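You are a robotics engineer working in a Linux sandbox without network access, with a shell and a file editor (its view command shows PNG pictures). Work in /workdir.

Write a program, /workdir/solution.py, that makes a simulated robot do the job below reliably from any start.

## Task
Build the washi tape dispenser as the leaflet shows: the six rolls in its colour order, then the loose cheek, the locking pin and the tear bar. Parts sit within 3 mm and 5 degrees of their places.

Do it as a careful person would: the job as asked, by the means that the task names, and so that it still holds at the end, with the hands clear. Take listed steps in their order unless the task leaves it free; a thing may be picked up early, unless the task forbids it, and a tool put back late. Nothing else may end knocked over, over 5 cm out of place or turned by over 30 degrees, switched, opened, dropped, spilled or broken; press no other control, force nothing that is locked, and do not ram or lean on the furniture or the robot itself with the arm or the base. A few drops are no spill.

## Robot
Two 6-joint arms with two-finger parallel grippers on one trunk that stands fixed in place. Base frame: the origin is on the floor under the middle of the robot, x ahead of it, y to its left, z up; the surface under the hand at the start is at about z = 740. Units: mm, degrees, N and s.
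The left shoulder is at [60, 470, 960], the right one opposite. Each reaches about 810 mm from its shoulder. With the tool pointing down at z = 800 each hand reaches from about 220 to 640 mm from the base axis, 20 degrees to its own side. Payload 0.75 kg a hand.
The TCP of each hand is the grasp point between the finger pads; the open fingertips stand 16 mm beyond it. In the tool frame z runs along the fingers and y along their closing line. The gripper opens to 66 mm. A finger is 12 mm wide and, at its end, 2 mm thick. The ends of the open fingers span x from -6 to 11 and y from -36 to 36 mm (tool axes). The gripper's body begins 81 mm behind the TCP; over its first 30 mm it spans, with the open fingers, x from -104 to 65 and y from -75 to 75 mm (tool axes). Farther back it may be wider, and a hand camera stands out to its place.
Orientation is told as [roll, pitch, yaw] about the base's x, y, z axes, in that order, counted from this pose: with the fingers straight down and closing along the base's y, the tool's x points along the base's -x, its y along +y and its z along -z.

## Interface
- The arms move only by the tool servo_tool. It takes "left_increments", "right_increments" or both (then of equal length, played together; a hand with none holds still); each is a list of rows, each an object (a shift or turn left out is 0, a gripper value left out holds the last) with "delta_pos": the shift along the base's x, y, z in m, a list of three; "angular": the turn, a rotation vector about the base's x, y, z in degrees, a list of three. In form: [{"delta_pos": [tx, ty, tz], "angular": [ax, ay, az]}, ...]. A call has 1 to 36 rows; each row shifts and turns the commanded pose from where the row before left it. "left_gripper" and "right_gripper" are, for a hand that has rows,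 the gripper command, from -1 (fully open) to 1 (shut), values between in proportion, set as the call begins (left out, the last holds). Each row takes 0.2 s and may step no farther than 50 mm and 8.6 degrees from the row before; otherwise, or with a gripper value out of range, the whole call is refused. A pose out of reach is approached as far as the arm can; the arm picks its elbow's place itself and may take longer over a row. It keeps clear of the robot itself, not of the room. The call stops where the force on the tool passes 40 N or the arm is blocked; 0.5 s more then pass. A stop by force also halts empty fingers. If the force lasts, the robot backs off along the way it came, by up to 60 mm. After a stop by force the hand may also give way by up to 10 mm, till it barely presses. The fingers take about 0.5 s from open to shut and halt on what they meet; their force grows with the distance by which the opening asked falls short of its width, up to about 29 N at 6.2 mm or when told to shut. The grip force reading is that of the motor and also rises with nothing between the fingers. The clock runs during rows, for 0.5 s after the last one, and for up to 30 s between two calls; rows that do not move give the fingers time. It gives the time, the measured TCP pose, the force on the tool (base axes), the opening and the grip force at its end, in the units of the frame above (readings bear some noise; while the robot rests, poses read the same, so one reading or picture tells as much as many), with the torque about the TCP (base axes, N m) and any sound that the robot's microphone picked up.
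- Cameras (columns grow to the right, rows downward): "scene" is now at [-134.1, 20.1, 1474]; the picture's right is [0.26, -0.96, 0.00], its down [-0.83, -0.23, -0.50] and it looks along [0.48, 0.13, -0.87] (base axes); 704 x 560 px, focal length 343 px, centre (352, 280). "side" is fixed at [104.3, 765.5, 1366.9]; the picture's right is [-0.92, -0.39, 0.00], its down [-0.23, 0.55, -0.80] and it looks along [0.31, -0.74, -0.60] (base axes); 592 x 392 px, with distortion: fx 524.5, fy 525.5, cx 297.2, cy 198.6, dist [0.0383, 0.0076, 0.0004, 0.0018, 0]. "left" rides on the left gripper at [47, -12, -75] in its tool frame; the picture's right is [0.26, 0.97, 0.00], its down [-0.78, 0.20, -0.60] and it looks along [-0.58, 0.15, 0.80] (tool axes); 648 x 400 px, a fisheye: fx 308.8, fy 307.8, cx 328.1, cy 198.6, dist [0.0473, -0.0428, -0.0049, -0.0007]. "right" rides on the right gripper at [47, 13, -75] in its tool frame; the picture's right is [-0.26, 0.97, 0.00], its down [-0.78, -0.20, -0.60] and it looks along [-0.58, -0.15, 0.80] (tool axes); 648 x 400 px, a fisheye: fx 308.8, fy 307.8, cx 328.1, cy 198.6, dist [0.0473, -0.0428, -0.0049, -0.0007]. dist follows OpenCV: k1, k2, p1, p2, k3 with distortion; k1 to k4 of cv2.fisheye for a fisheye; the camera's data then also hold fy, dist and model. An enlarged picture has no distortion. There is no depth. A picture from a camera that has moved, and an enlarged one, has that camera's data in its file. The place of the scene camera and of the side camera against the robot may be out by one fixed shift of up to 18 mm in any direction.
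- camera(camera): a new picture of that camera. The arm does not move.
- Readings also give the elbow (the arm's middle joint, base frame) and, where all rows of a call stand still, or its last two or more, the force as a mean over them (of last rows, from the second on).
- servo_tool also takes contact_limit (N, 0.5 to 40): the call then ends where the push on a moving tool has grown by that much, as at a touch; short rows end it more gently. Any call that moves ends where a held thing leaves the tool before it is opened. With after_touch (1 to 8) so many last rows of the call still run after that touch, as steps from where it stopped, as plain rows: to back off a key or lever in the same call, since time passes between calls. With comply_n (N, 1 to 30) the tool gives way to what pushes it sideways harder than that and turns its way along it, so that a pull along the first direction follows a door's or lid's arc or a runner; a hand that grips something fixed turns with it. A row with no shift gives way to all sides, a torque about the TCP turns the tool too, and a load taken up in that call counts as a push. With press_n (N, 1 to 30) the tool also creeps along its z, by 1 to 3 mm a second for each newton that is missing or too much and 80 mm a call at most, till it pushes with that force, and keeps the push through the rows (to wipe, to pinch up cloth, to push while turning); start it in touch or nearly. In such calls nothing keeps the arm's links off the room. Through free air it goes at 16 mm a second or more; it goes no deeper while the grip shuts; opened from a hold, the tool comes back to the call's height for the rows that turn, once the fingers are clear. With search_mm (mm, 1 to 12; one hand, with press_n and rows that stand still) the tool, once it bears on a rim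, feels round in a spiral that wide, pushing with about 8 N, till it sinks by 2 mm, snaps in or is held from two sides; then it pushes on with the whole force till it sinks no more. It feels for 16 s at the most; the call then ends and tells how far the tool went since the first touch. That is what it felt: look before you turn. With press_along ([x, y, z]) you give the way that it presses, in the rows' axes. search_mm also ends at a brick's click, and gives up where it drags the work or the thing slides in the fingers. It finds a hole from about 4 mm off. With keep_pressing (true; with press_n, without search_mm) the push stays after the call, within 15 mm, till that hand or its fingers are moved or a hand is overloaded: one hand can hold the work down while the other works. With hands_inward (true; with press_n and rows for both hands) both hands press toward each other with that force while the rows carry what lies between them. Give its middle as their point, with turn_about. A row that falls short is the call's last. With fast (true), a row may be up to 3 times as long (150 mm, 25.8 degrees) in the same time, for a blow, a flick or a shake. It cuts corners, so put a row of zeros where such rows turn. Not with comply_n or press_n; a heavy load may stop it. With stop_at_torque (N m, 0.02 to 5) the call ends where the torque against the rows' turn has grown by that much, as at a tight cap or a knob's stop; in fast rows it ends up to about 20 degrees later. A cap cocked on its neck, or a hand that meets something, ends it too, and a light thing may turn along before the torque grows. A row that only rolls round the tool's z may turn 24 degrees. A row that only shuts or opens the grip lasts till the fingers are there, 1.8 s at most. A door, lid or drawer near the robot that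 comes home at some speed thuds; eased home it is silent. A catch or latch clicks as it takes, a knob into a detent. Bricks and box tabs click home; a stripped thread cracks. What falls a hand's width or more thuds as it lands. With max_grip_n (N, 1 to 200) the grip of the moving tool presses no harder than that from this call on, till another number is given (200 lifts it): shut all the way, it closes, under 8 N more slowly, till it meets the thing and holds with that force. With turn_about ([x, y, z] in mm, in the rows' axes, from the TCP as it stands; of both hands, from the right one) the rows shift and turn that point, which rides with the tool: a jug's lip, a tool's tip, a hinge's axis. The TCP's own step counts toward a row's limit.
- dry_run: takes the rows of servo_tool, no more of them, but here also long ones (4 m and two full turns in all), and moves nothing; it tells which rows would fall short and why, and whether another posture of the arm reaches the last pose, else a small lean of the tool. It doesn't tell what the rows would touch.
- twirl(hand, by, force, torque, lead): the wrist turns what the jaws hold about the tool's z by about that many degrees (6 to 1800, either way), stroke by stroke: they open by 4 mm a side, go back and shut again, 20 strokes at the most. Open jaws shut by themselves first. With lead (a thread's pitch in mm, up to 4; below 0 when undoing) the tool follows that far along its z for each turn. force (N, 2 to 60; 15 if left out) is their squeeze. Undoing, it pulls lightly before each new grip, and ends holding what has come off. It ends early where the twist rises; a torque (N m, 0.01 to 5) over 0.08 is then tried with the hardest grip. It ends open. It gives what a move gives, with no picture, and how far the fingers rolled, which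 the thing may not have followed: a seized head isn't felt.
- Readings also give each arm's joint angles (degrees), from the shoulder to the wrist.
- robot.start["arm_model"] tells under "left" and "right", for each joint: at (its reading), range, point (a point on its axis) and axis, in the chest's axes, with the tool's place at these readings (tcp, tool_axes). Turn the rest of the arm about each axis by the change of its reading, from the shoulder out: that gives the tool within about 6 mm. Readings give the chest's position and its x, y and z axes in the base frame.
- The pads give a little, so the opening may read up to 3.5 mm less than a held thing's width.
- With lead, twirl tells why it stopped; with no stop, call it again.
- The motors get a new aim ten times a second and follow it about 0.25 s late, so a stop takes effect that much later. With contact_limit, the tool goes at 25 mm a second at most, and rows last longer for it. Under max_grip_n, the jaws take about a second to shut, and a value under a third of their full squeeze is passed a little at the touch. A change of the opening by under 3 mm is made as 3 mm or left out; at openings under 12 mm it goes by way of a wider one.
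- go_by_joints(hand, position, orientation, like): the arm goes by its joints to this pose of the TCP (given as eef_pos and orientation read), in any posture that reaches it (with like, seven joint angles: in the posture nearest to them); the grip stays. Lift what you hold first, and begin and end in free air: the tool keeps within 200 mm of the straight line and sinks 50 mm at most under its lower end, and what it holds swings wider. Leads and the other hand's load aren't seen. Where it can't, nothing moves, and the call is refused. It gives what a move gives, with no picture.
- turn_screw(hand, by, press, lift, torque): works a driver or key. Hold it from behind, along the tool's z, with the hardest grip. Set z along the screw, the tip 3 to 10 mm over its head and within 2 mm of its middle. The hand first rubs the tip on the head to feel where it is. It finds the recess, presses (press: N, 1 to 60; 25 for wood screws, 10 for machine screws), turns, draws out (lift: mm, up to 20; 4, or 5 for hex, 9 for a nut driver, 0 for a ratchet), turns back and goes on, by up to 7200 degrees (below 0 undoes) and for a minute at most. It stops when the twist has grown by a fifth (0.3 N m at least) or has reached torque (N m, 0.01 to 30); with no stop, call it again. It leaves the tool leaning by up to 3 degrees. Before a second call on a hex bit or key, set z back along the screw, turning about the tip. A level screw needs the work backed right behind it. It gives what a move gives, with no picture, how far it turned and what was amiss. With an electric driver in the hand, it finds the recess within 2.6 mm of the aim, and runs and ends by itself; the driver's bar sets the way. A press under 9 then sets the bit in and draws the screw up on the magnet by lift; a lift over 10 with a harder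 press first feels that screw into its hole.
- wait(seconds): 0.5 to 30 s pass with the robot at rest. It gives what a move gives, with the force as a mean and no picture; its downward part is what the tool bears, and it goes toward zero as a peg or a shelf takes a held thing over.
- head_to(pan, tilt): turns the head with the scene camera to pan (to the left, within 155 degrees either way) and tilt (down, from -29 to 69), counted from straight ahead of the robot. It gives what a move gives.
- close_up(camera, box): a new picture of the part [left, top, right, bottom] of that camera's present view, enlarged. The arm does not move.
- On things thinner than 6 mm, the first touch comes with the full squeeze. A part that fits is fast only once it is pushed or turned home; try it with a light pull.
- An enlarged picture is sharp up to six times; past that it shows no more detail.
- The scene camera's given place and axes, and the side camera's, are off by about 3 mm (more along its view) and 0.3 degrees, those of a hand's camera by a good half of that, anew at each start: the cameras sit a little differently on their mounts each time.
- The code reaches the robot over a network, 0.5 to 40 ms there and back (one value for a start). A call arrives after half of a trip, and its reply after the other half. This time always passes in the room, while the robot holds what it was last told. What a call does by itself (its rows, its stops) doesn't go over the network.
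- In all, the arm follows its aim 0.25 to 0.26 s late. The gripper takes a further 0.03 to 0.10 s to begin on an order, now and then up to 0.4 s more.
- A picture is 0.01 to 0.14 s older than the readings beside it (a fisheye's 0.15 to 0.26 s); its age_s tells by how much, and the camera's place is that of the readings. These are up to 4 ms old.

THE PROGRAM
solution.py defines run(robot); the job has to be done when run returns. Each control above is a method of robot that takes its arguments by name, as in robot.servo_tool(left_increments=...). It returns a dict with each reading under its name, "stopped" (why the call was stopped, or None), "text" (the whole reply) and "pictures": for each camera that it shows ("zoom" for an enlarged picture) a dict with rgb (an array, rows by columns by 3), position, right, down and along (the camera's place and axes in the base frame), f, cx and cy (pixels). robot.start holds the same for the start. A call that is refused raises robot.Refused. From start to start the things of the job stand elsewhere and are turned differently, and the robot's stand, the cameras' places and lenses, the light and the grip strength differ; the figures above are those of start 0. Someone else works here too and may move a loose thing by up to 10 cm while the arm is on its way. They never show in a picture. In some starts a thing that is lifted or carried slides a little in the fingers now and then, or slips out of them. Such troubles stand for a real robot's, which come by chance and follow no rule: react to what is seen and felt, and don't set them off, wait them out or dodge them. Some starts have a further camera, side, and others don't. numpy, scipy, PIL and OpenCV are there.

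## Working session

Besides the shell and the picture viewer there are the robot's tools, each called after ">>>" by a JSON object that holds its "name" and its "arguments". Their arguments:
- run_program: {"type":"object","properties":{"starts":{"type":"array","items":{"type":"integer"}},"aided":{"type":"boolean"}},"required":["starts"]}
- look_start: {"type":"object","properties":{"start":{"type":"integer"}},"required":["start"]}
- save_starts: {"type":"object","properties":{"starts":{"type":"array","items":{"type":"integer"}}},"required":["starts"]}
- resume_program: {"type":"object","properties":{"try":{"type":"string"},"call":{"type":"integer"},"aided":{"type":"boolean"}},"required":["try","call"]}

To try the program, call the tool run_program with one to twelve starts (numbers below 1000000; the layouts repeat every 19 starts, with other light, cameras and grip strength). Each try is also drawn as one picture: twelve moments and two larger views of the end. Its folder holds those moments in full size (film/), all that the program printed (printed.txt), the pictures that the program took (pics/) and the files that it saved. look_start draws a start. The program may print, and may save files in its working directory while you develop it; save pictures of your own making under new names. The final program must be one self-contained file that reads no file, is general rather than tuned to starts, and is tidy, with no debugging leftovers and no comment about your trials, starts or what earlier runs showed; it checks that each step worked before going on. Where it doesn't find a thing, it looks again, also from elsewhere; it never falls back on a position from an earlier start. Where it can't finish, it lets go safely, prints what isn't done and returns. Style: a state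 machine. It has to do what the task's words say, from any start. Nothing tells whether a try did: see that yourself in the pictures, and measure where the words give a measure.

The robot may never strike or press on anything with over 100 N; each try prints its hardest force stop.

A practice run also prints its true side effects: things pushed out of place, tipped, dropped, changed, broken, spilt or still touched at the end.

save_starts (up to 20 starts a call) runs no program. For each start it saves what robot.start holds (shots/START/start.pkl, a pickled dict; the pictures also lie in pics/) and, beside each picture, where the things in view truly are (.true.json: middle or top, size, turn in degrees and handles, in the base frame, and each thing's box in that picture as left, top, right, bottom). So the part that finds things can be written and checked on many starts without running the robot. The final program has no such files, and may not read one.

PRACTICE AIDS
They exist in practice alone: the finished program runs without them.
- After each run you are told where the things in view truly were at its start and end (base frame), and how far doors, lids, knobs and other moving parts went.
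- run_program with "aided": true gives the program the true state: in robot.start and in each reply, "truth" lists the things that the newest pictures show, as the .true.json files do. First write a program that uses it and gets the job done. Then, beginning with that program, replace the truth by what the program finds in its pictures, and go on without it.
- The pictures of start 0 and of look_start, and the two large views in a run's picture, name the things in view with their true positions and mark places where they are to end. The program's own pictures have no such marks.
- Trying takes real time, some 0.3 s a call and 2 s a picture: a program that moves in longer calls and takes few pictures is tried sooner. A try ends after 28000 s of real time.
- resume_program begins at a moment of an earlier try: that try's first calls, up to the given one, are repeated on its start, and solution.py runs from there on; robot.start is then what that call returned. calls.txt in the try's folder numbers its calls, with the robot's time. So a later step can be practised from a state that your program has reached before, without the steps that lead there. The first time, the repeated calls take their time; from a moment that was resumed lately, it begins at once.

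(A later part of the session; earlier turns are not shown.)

View /workdir/pics/m0.png

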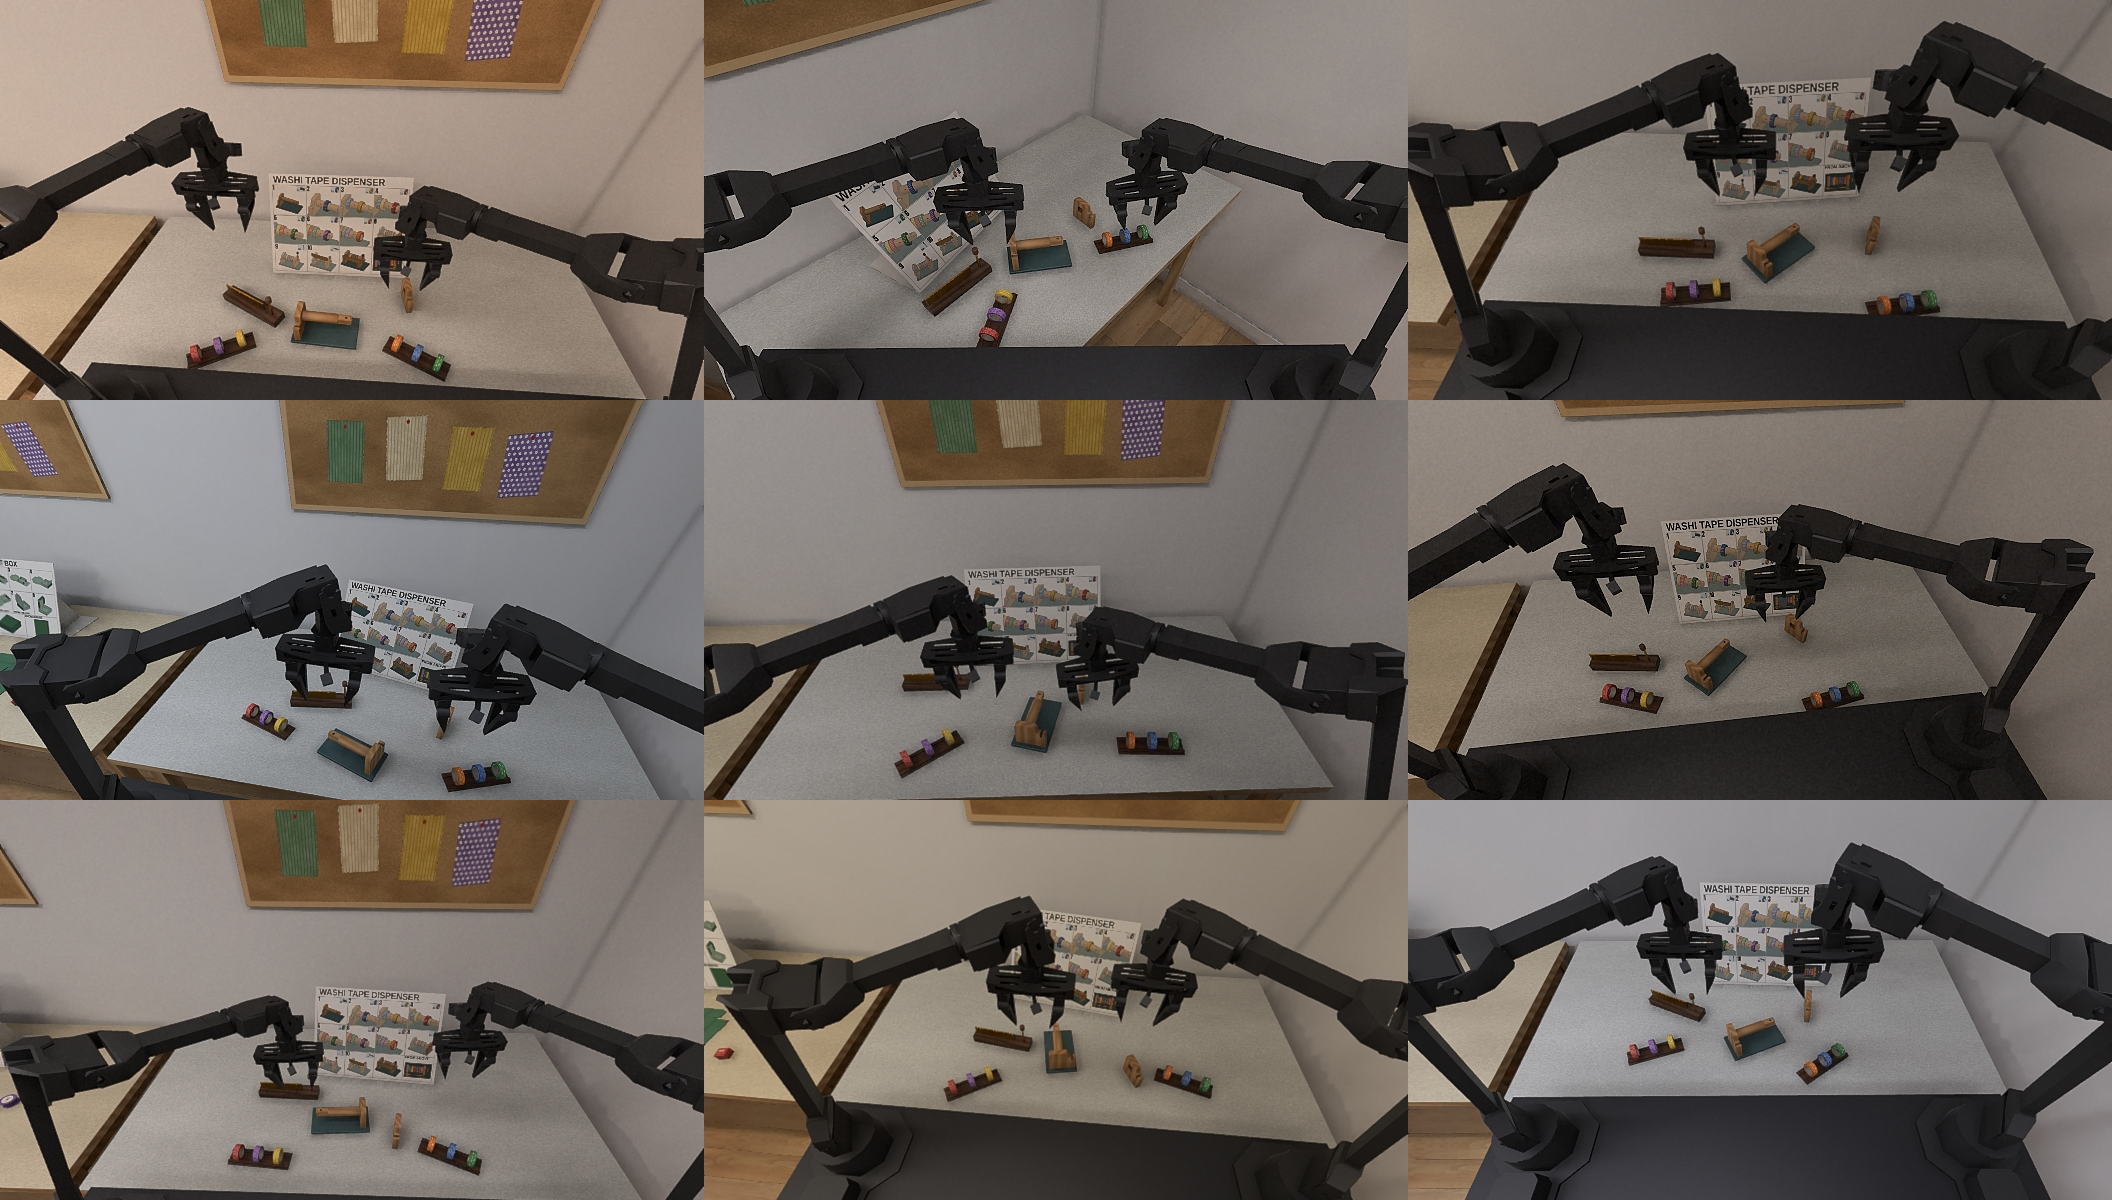

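View /workdir/pics/m1.png

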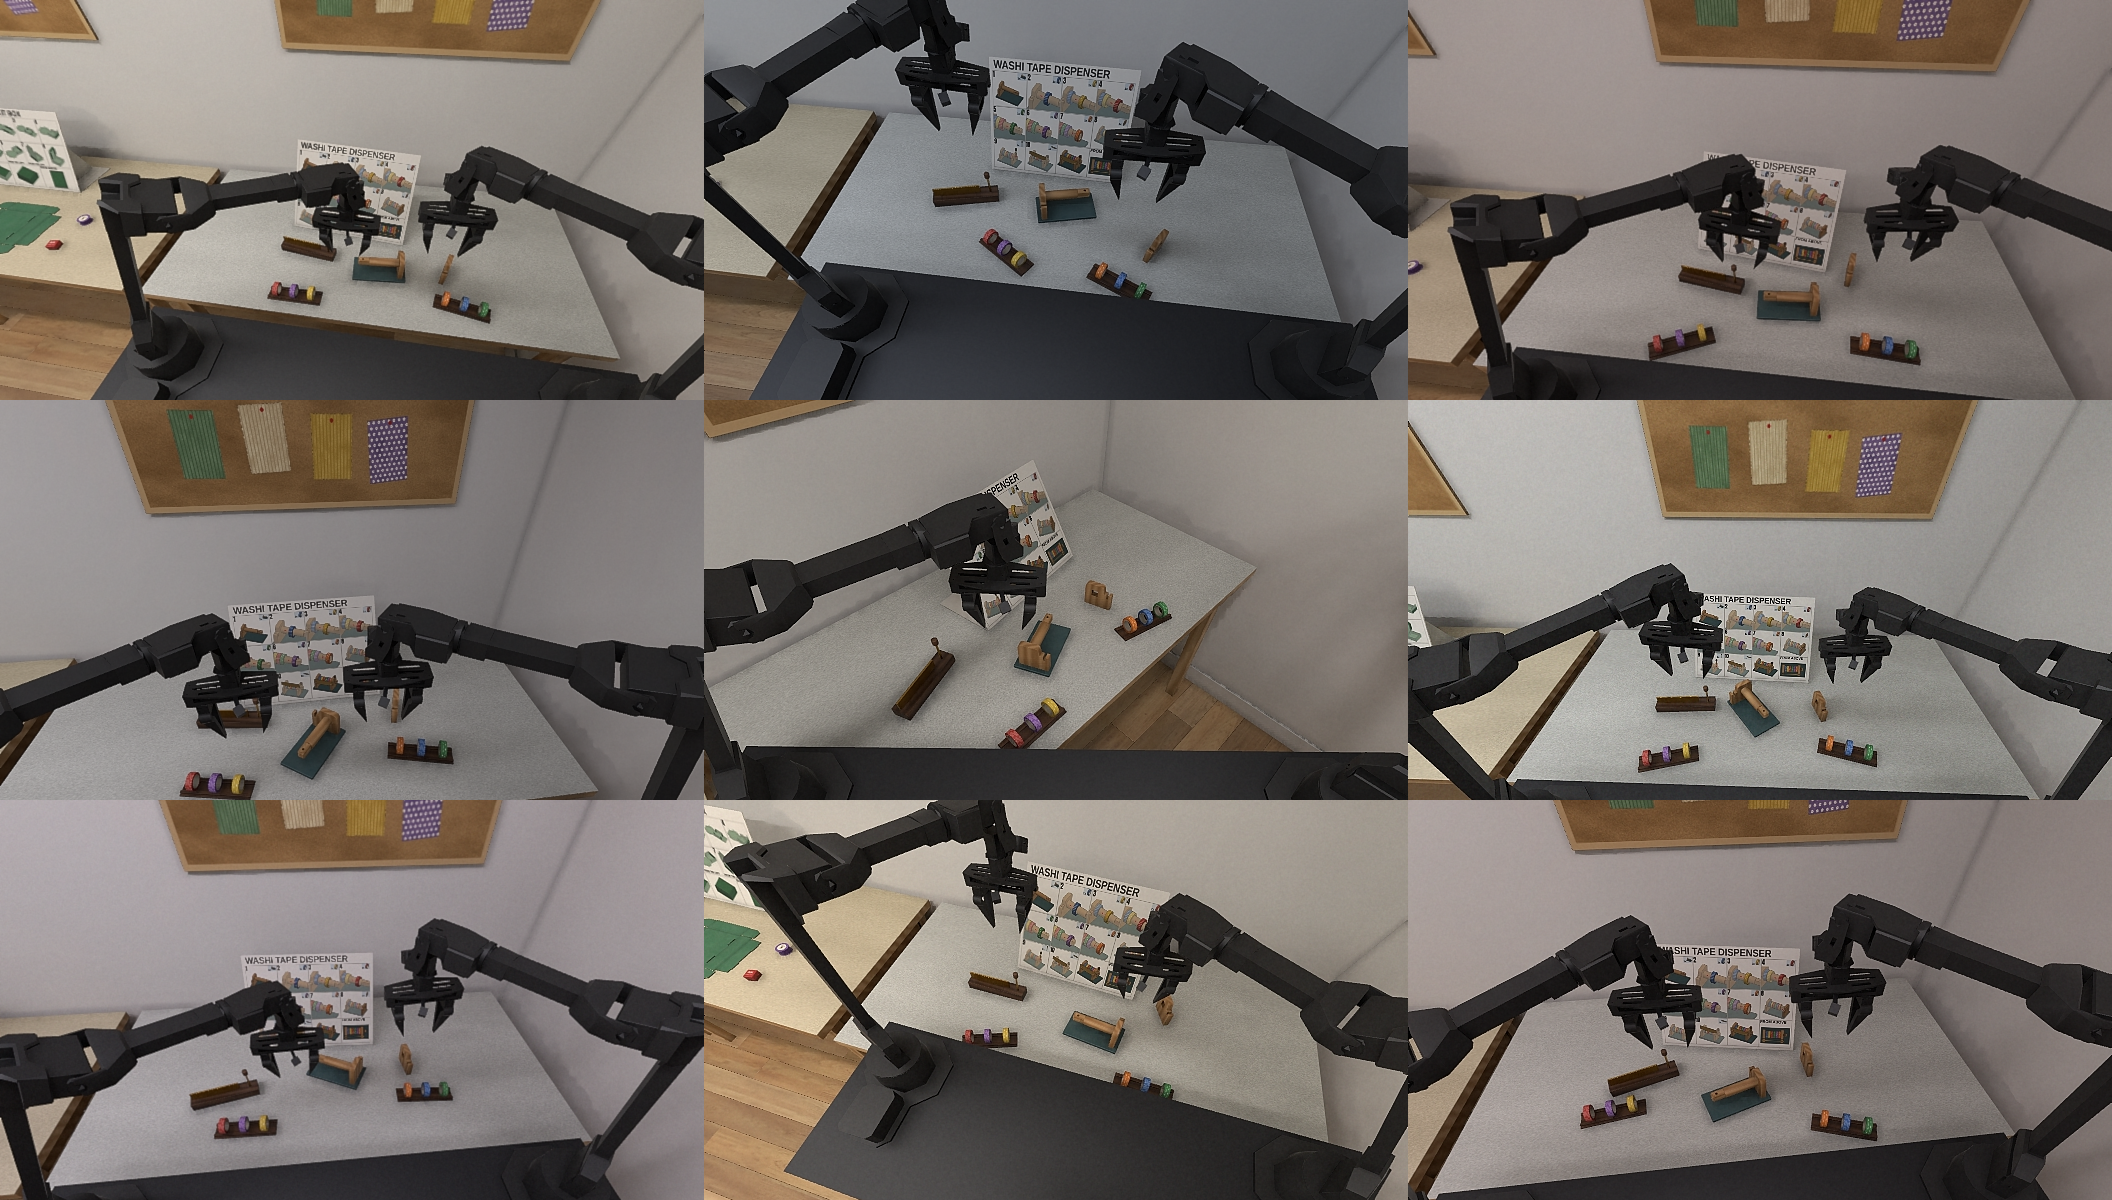

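```bash
cd /workdir; cat > solution.py <<'E'
import numpy as np
def box(p,c,r):
    d=np.array(c)-p['position']
    z=d@p['along'];u=p['cx']+p['f']*(d@p['right'])/z;v=p['cy']+p['f']*(d@p['down'])/z
    s=r*p['f']/z
    return [int(u-s),int(v-s*0.8),int(u+s),int(v+s*0.8)]
def run(robot):
    tr=robot.start['truth']
    print(tr)
    r=robot.servo_tool(left_increments=[{'delta_pos':[-0.005,0.03,0.003]}]*10,right_increments=[{'delta_pos':[-0.005,-0.03,0.003]}]*10)
    print(r['text']); print(r.keys(), r['pictures'].keys())
    r=robot.camera(camera='scene')
    print(r['text'])
    p=r['pictures']['scene']
    tr=r['truth']
    print(tr)
    if isinstance(tr,dict): tr=tr.get('things',tr)
    for t in tr:
        if t['name']=='leaflet':
            b=t['box']
            r=robot.close_up(camera='scene',box=b)
            print(r['text'],{k:v for k,v in r['pictures']['zoom'].items() if k!='rgb'})
            w=(b[2]-b[0])//2;h=(b[3]-b[1])//2
            for i in range(2):
                for j in range(2):
                    robot.close_up(camera='scene',box=[b[0]+i*w-4,b[1]+j*h-4,b[0]+(i+1)*w+4,b[1]+(j+1)*h+4])
        if t['name'] in('dispenser stand','loose cheek','parts block','roll rest'):
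            robot.close_up(camera='scene',box=box(p,t['centre'],120))
E
```

```text
(no output)
```

>>> {"name": "run_program", "arguments": {"starts": [0], "aided": true}}

```text
start 0: the program ran to its end; ended at 3 s after 7 calls; force stops 0; side effects: none; picture: runs/002_start0/film.png
truly, at the start (base frame, mm): dispenser stand middle [383.0, -12.0, 782.0], turned 162.0 degrees; washi roll middle [288.0, -195.0, 767.0], turned -67.0 degrees; washi roll middle [380.0, 260.0, 767.0], turned -74.0 degrees; washi roll middle [350.0, 366.0, 767.0], turned -74.0 degrees; washi roll middle [309.0, -246.0, 767.0], turned -67.0 degrees; washi roll middle [365.0, 313.0, 767.0], turned -74.0 degrees; washi roll middle [267.0, -144.0, 767.0], turned -67.0 degrees; loose cheek middle [549.0, -203.0, 776.0], turned -105.0 degrees; locking pin middle [532.0, 168.0, 790.0], turned -76.0 degrees; tear bar middle [507.0, 263.0, 776.0], turned -76.0 degrees; roll rest middle [288.0, -195.0, 745.0], turned -67.0 degrees; roll rest middle [365.0, 313.0, 745.0], turned -74.0 degrees; parts block middle [513.0, 241.0, 753.0], turned -76.0 degrees; leaflet middle [729.0, 47.0, 873.0], turned -83.0 degrees
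truly, at the end (base frame, mm): dispenser stand middle [383.0, -12.0, 782.0], turned 162.0 degrees; washi roll middle [288.0, -195.0, 767.0], turned -67.0 degrees; washi roll middle [380.0, 260.0, 767.0], turned -74.0 degrees; washi roll middle [350.0, 366.0, 767.0], turned -74.0 degrees; washi roll middle [309.0, -246.0, 767.0], turned -67.0 degrees; washi roll middle [365.0, 313.0, 767.0], turned -74.0 degrees; washi roll middle [267.0, -144.0, 767.0], turned -67.0 degrees; loose cheek middle [549.0, -203.0, 776.0], turned -105.0 degrees; locking pin middle [532.0, 168.0, 790.0], turned -76.0 degrees; tear bar middle [507.0, 263.0, 776.0], turned -76.0 degrees; roll rest middle [365.0, 313.0, 745.0], turned -74.0 degrees; roll rest middle [288.0, -195.0, 745.0], turned -67.0 degrees; parts block middle [513.0, 241.0, 753.0], turned -76.0 degrees
180.0]
chest position: [0.0, -0.0, 960.0]
chest axes: [[1.0, 0.0, 0.0], [0.0, 1.0, 0.0], [0.0, 0.0, 1.0]]
head pan, tilt: [15.3, 60.0]
dict_keys(['stopped', 'text', 't', 'left_eef_pos', 'left_orientation', 'left_ft_force', 'left_torque', 'left_gripper_width', 'left_grip_force', 'left_joint angles', 'left_elbow', 'right_eef_pos', 'right_orientation', 'right_ft_force', 'right_torque', 'right_gripper_width', 'right_grip_force', 'right_joint angles', 'right_elbow', "left joints allow a turn about the tool's z of", "right joints allow a turn about the tool's z of", 'chest position', 'chest axes', 'head pan, tilt', 'truth', 'pictures']) dict_keys([])
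taken
[{'name': 'dispenser stand', 'centre': [383.0, -12.0, 782.0], 'size': [175.0, 98.0, 84.0], 'yaw': 162.0, 'tilt': 0, 'foot_top_z': [740.0, 824.0]}, {'name': 'washi roll', 'centre': [288.0, -195.0, 767.0], 'size': [44.0, 44.0, 15.0], 'yaw': -67.0, 'tilt': 90, 'foot_top_z': [745.0, 789.0]}, {'name': 'washi roll', 'centre': [380.0, 260.0, 767.0], 'size': [44.0, 44.0, 15.0], 'yaw': -74.0, 'tilt': 90, 'foot_top_z': [745.0, 789.0]}, {'name': 'washi roll', 'centre': [350.0, 366.0, 767.0], 'size': [44.0, 44.0, 15.0], 'yaw': -74.0, 'tilt': 90, 'foot_top_z': [745.0, 789.0]}, {'name': 'washi roll', 'centre': [309.0, -246.0, 767.0], 'size': [44.0, 44.0, 15.0], 'yaw': -67.0, 'tilt': 90, 'foot_top_z': [745.0, 789.0]}, {'name': 'washi roll', 'centre': [365.0, 313.0, 767.0], 'size': [44.0, 44.0, 15.0], 'yaw': -74.0, 'tilt': 90, 'foot_top_z': [745.0, 789.0]}, {'name': 'washi roll', 'centre': [267.0, -144.0, 767.0], 'size': [44.0, 44.0, 15.0], 'yaw': -67.0, 'tilt': 90, 'foot_top_z': [745.0, 789.0]}, {'name': 'loose cheek', 'centre': [549.0, -203.0, 776.0], 'size': [16.0, 80.0, 72.0], 'yaw': -105.0, 'tilt': 0, 'foot_top_z': [740.0, 812.0]}, {'name': 'locking pin', 'centre': [532.0, 168.0, 790.0], 'size': [16.0, 16.0, 92.0], 'yaw': -76.0, 'tilt': 0, 'foot_top_z': [744.0, 836.0]}, {'name': 'tear bar', 'centre': [507.0, 263.0, 776.0], 'size': [138.0, 4.0, 32.0], 'yaw': -76.0, 'tilt': 0, 'foot_top_z': [760.0, 792.0]}, {'name': 'roll rest', 'centre': [365.0, 313.0, 745.0], 'size': [170.0, 52.0, 10.0], 'yaw': -74.0, 'tilt': 0, 'foot_top_z': [740.0, 749.0]}, {'name': 'roll rest', 'centre': [288.0, -195.0, 745.0], 'size': [170.0, 52.0, 10.0], 'yaw': -67.0, 'tilt': 0, 'foot_top_z': [740.0, 749.0]}, {'name': 'parts block', 'centre': [513.0, 241.0, 753.0], 'size': [195.0, 44.0, 26.0], 'yaw': -76.0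, 'tilt': 0, 'foot_top_z': [740.0, 766.0]}]
```

```bash
cd /workdir; ls -R runs/002_start0; cat runs/002_start0/calls.txt; cut -c1-300 runs/002_start0/printed.txt | head -40; cat runs/002_start0/pics/002*.json
```

```text
runs/002_start0:
calls.txt
film
film.png
pics
printed.txt
solution.py

runs/002_start0/film:
00_0s.png
01_0s.png
02_0s.png
03_3s.png
04_3s.png
05_3s.png
06_3s.png
07_3s.png
08_3s.png
09_3s.png
10_3s.png
11_3s.png

runs/002_start0/pics:
000_left.json
000_left.png
000_right.json
000_right.png
000_scene.json
000_scene.png
000_side.json
000_side.png
002_scene.json
002_scene.png
003_zoom.json
003_zoom.png
004_zoom.json
004_zoom.png
005_zoom.json
005_zoom.png
006_zoom.json
006_zoom.png
007_zoom.json
007_zoom.png
1 2.6 s servo_tool
2 2.6 s camera
3 2.7 s close_up
4 2.7 s close_up
5 2.8 s close_up
6 2.8 s close_up
7 2.9 s close_up
[{'name': 'dispenser stand', 'centre': [383.0, -12.0, 782.0], 'size': [175.0, 98.0, 84.0], 'yaw': 162.0, 'tilt': 0, 'foot_top_z': [740.0, 824.0]}, {'name': 'washi roll', 'centre': [288.0, -195.0, 767.0], 'size': [44.0, 44.0, 15.0], 'yaw': -67.0, 'tilt': 90, 'foot_top_z': [745.0, 789.0]}, {'name': 'w
t: 2.6
left_eef_pos: [327.0, 489.7, 1054.6]
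left_orientation: [-0.3, 0.8, -0.1]
left_ft_force: [4.8, 0.6, 0.9]
left_torque: [0.03, -0.17, 0.0]
left_gripper_width: 66.0
left_grip_force: 0.1
left_joint angles: [-4.4, -16.7, 0.0, 108.6, 0.3, 89.0, -4.5]
left_elbow: [31.0, 467.9, 1264.0]
right_eef_pos: [281.9, -430.3, 1050.1]
right_orientation: [0.0, 0.2, 0.2]
right_ft_force: [3.8, 0.1, 1.6]
right_torque: [-0.03, -0.14, 0.0]
right_gripper_width: 66.0
right_grip_force: 0.0
right_joint angles: [10.1, -25.2, 0.0, 116.5, 0.0, 88.9, 9.9]
right_elbow: [-13.0, -482.9, 1257.0]
left joints allow a turn about the tool's z of: [170.0, -180.0]
right joints allow a turn about the tool's z of: [160.0, -180.0]
chest position: [0.0, -0.0, 960.0]
chest axes: [[1.0, 0.0, 0.0], [0.0, 1.0, 0.0], [0.0, 0.0, 1.0]]
head pan, tilt: [15.3, 60.0]
dict_keys(['stopped', 'text', 't', 'left_eef_pos', 'left_orientation', 'left_ft_force', 'left_torque', 'left_gripper_width', 'left_grip_force', 'left_joint angles', 'left_elbow', 'right_eef_pos', 'right_orientation', 'right_ft_force', 'right_torque', 'right_gripper_width', 'right_grip_force', 'right
taken
[{'name': 'dispenser stand', 'centre': [383.0, -12.0, 782.0], 'size': [175.0, 98.0, 84.0], 'yaw': 162.0, 'tilt': 0, 'foot_top_z': [740.0, 824.0]}, {'name': 'washi roll', 'centre': [288.0, -195.0, 767.0], 'size': [44.0, 44.0, 15.0], 'yaw': -67.0, 'tilt': 90, 'foot_top_z': [745.0, 789.0]}, {'name': 'w
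{"position": [-134.1, 20.1, 1474.0], "right": [0.2647, -0.9643, 0.0], "down": [-0.835, -0.2292, -0.5003], "along": [0.4825, 0.1324, -0.8659], "f": 343.3, "cx": 352.0, "cy": 280.0, "age_s": 0.024}
```

View /workdir/runs/002_start0/film.png

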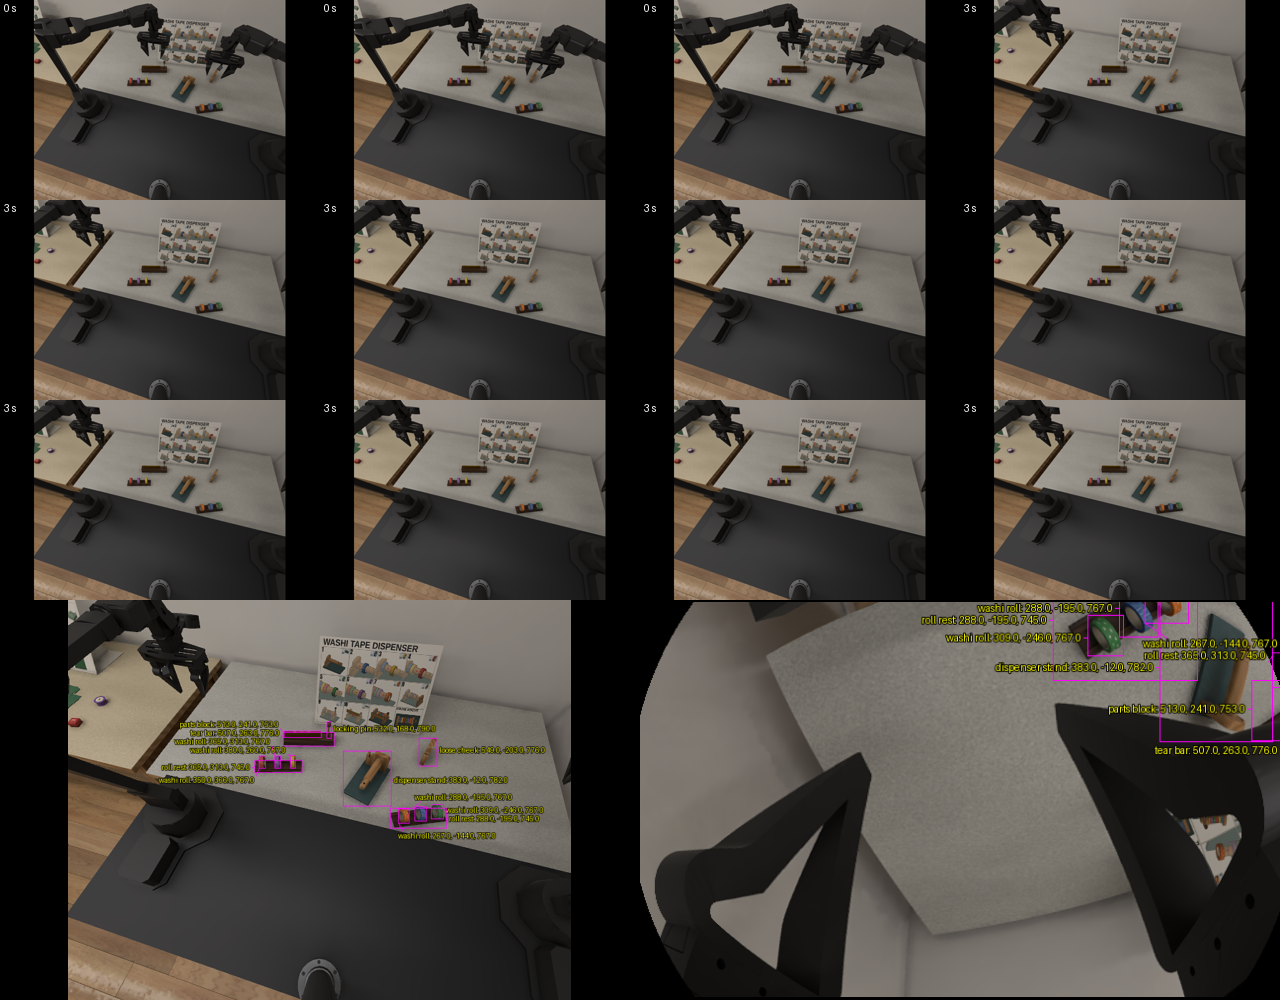

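```bash
cd /workdir; cat > solution.py <<'E'
import numpy as np
def box(p,c,r):
    d=np.array(c)-p['position']
    z=d@p['along'];u=p['cx']+p['f']*(d@p['right'])/z;v=p['cy']+p['f']*(d@p['down'])/z
    s=r*p['f']/z
    return [int(u-s),int(v-s*0.8),int(u+s),int(v+s*0.8)]
def run(robot):
    tr=robot.start['truth']
    r=robot.servo_tool(left_increments=[{'delta_pos':[-0.005,0.03,0.003]}]*10,right_increments=[{'delta_pos':[-0.005,-0.03,0.003]}]*10)
    b=[345,50,526,188]
    r=robot.close_up(camera='scene',box=b)
    print(r['text'],{k:v for k,v in r['pictures']['zoom'].items() if k!='rgb'})
    w=(b[2]-b[0])//2;h=(b[3]-b[1])//2
    for i in range(2):
        for j in range(2):
            robot.close_up(camera='scene',box=[b[0]+i*w-12,b[1]+j*h-12,b[0]+(i+1)*w+12,b[1]+(j+1)*h+12])
    p=robot.start['pictures']['side']
    for t in tr:
        if t['name'] in('dispenser stand','loose cheek','parts block','roll rest'):
            robot.close_up(camera='side',box=box(p,t['centre'],110))
    r=robot.close_up(camera='left',box=[0,0,300,200])
    print(r['text'],{k:v for k,v in r['pictures']['zoom'].items() if k!='rgb'})
    print([x for x in dir(robot) if not x.startswith('_')])
E
```

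```text
(no output)
```

>>> {"name": "run_program", "arguments": {"starts": [0], "aided": true}}

```text
start 0: the program ran to its end; ended at 3 s after 12 calls; force stops 0; side effects: none; picture: runs/003_start0/film.png
truly, at the start (base frame, mm): dispenser stand middle [383.0, -12.0, 782.0], turned 162.0 degrees; washi roll middle [288.0, -195.0, 767.0], turned -67.0 degrees; washi roll middle [380.0, 260.0, 767.0], turned -74.0 degrees; washi roll middle [350.0, 366.0, 767.0], turned -74.0 degrees; washi roll middle [309.0, -246.0, 767.0], turned -67.0 degrees; washi roll middle [365.0, 313.0, 767.0], turned -74.0 degrees; washi roll middle [267.0, -144.0, 767.0], turned -67.0 degrees; loose cheek middle [549.0, -203.0, 776.0], turned -105.0 degrees; locking pin middle [532.0, 168.0, 790.0], turned -76.0 degrees; tear bar middle [507.0, 263.0, 776.0], turned -76.0 degrees; roll rest middle [288.0, -195.0, 745.0], turned -67.0 degrees; roll rest middle [365.0, 313.0, 745.0], turned -74.0 degrees; parts block middle [513.0, 241.0, 753.0], turned -76.0 degrees; leaflet middle [729.0, 47.0, 873.0], turned -83.0 degrees
truly, at the end (base frame, mm): dispenser stand middle [383.0, -12.0, 782.0], turned 162.0 degrees; washi roll middle [288.0, -195.0, 767.0], turned -67.0 degrees; washi roll middle [380.0, 260.0, 767.0], turned -74.0 degrees; washi roll middle [350.0, 366.0, 767.0], turned -74.0 degrees; washi roll middle [309.0, -246.0, 767.0], turned -67.0 degrees; washi roll middle [365.0, 313.0, 767.0], turned -74.0 degrees; washi roll middle [267.0, -144.0, 767.0], turned -67.0 degrees; loose cheek middle [549.0, -203.0, 776.0], turned -105.0 degrees; locking pin middle [532.0, 168.0, 790.0], turned -76.0 degrees; tear bar middle [507.0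, 263.0, 776.0], turned -76.0 degrees; roll rest middle [365.0, 313.0, 745.0], turned -74.0 degrees; roll rest middle [288.0, -195.0, 745.0], turned -67.0 degrees; parts block middle [513.0, 241.0, 753.0], turned -76.0 degrees
3.89 times; it has an f, cx and cy of its own {'position': array([-134.1,   20.1, 1474. ]), 'right': array([ 0.2647, -0.9643,  0.    ]), 'down': array([-0.835 , -0.2292, -0.5003]), 'along': array([ 0.4825,  0.1324, -0.8659]), 'f': 1335.2, 'cx': 27.2, 'cy': 906.2, 'age_s': 0.034}
0.98 times; it has an f, cx and cy of its own {'position': array([ 279.5,  478.2, 1131.1]), 'right': array([-0.2567,  0.9665, -0.0025]), 'down': array([0.7841, 0.2097, 0.5842]), 'along': array([ 0.5652,  0.1481, -0.8116]), 'f': 301.1, 'cx': 645.4, 'cy': 645.4, 'age_s': 0.215}
['Refused', 'start']
```

```bash
cd /workdir; ls runs/003_start0/pics; cat > mont.py <<'E'
import sys
from PIL import Image, ImageDraw
def mont(files,out,cols=2,scale=1.0,label=True):
    ims=[Image.open(f).convert('RGB') for f in files]
    ims=[i.resize((int(i.width*scale),int(i.height*scale)),Image.LANCZOS) for i in ims]
    w=max(i.width for i in ims);h=max(i.height for i in ims)
    rows=(len(ims)+cols-1)//cols
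    W=Image.new('RGB',(w*cols,h*rows))
    for k,i in enumerate(ims):
        if label: ImageDraw.Draw(i).text((3,3),'/'.join(files[k].split('/')[-3::2]),fill=(255,255,0))
        W.paste(i,((k%cols)*w,(k//cols)*h))
    W.save(out)
if __name__=='__main__':
    mont(sys.argv[4:],sys.argv[1],int(sys.argv[2]),float(sys.argv[3]))
E
cd runs/003_start0/pics; python3 /workdir/mont.py /workdir/pics/a.png 2 1.3 003_zoom.png 005_zoom.png 004_zoom.png 006_zoom.png;  python3 /workdir/mont.py /workdir/pics/b.png 3 1 007_zoom.png 008_zoom.png 009_zoom.png 010_zoom.png 011_zoom.png 012_zoom.png
```

```text
000_left.json
000_left.png
000_right.json
000_right.png
000_scene.json
000_scene.png
000_side.json
000_side.png
002_zoom.json
002_zoom.png
003_zoom.json
003_zoom.png
004_zoom.json
004_zoom.png
005_zoom.json
005_zoom.png
006_zoom.json
006_zoom.png
007_zoom.json
007_zoom.png
008_zoom.json
008_zoom.png
009_zoom.json
009_zoom.png
010_zoom.json
010_zoom.png
011_zoom.json
011_zoom.png
012_zoom.json
012_zoom.png
```

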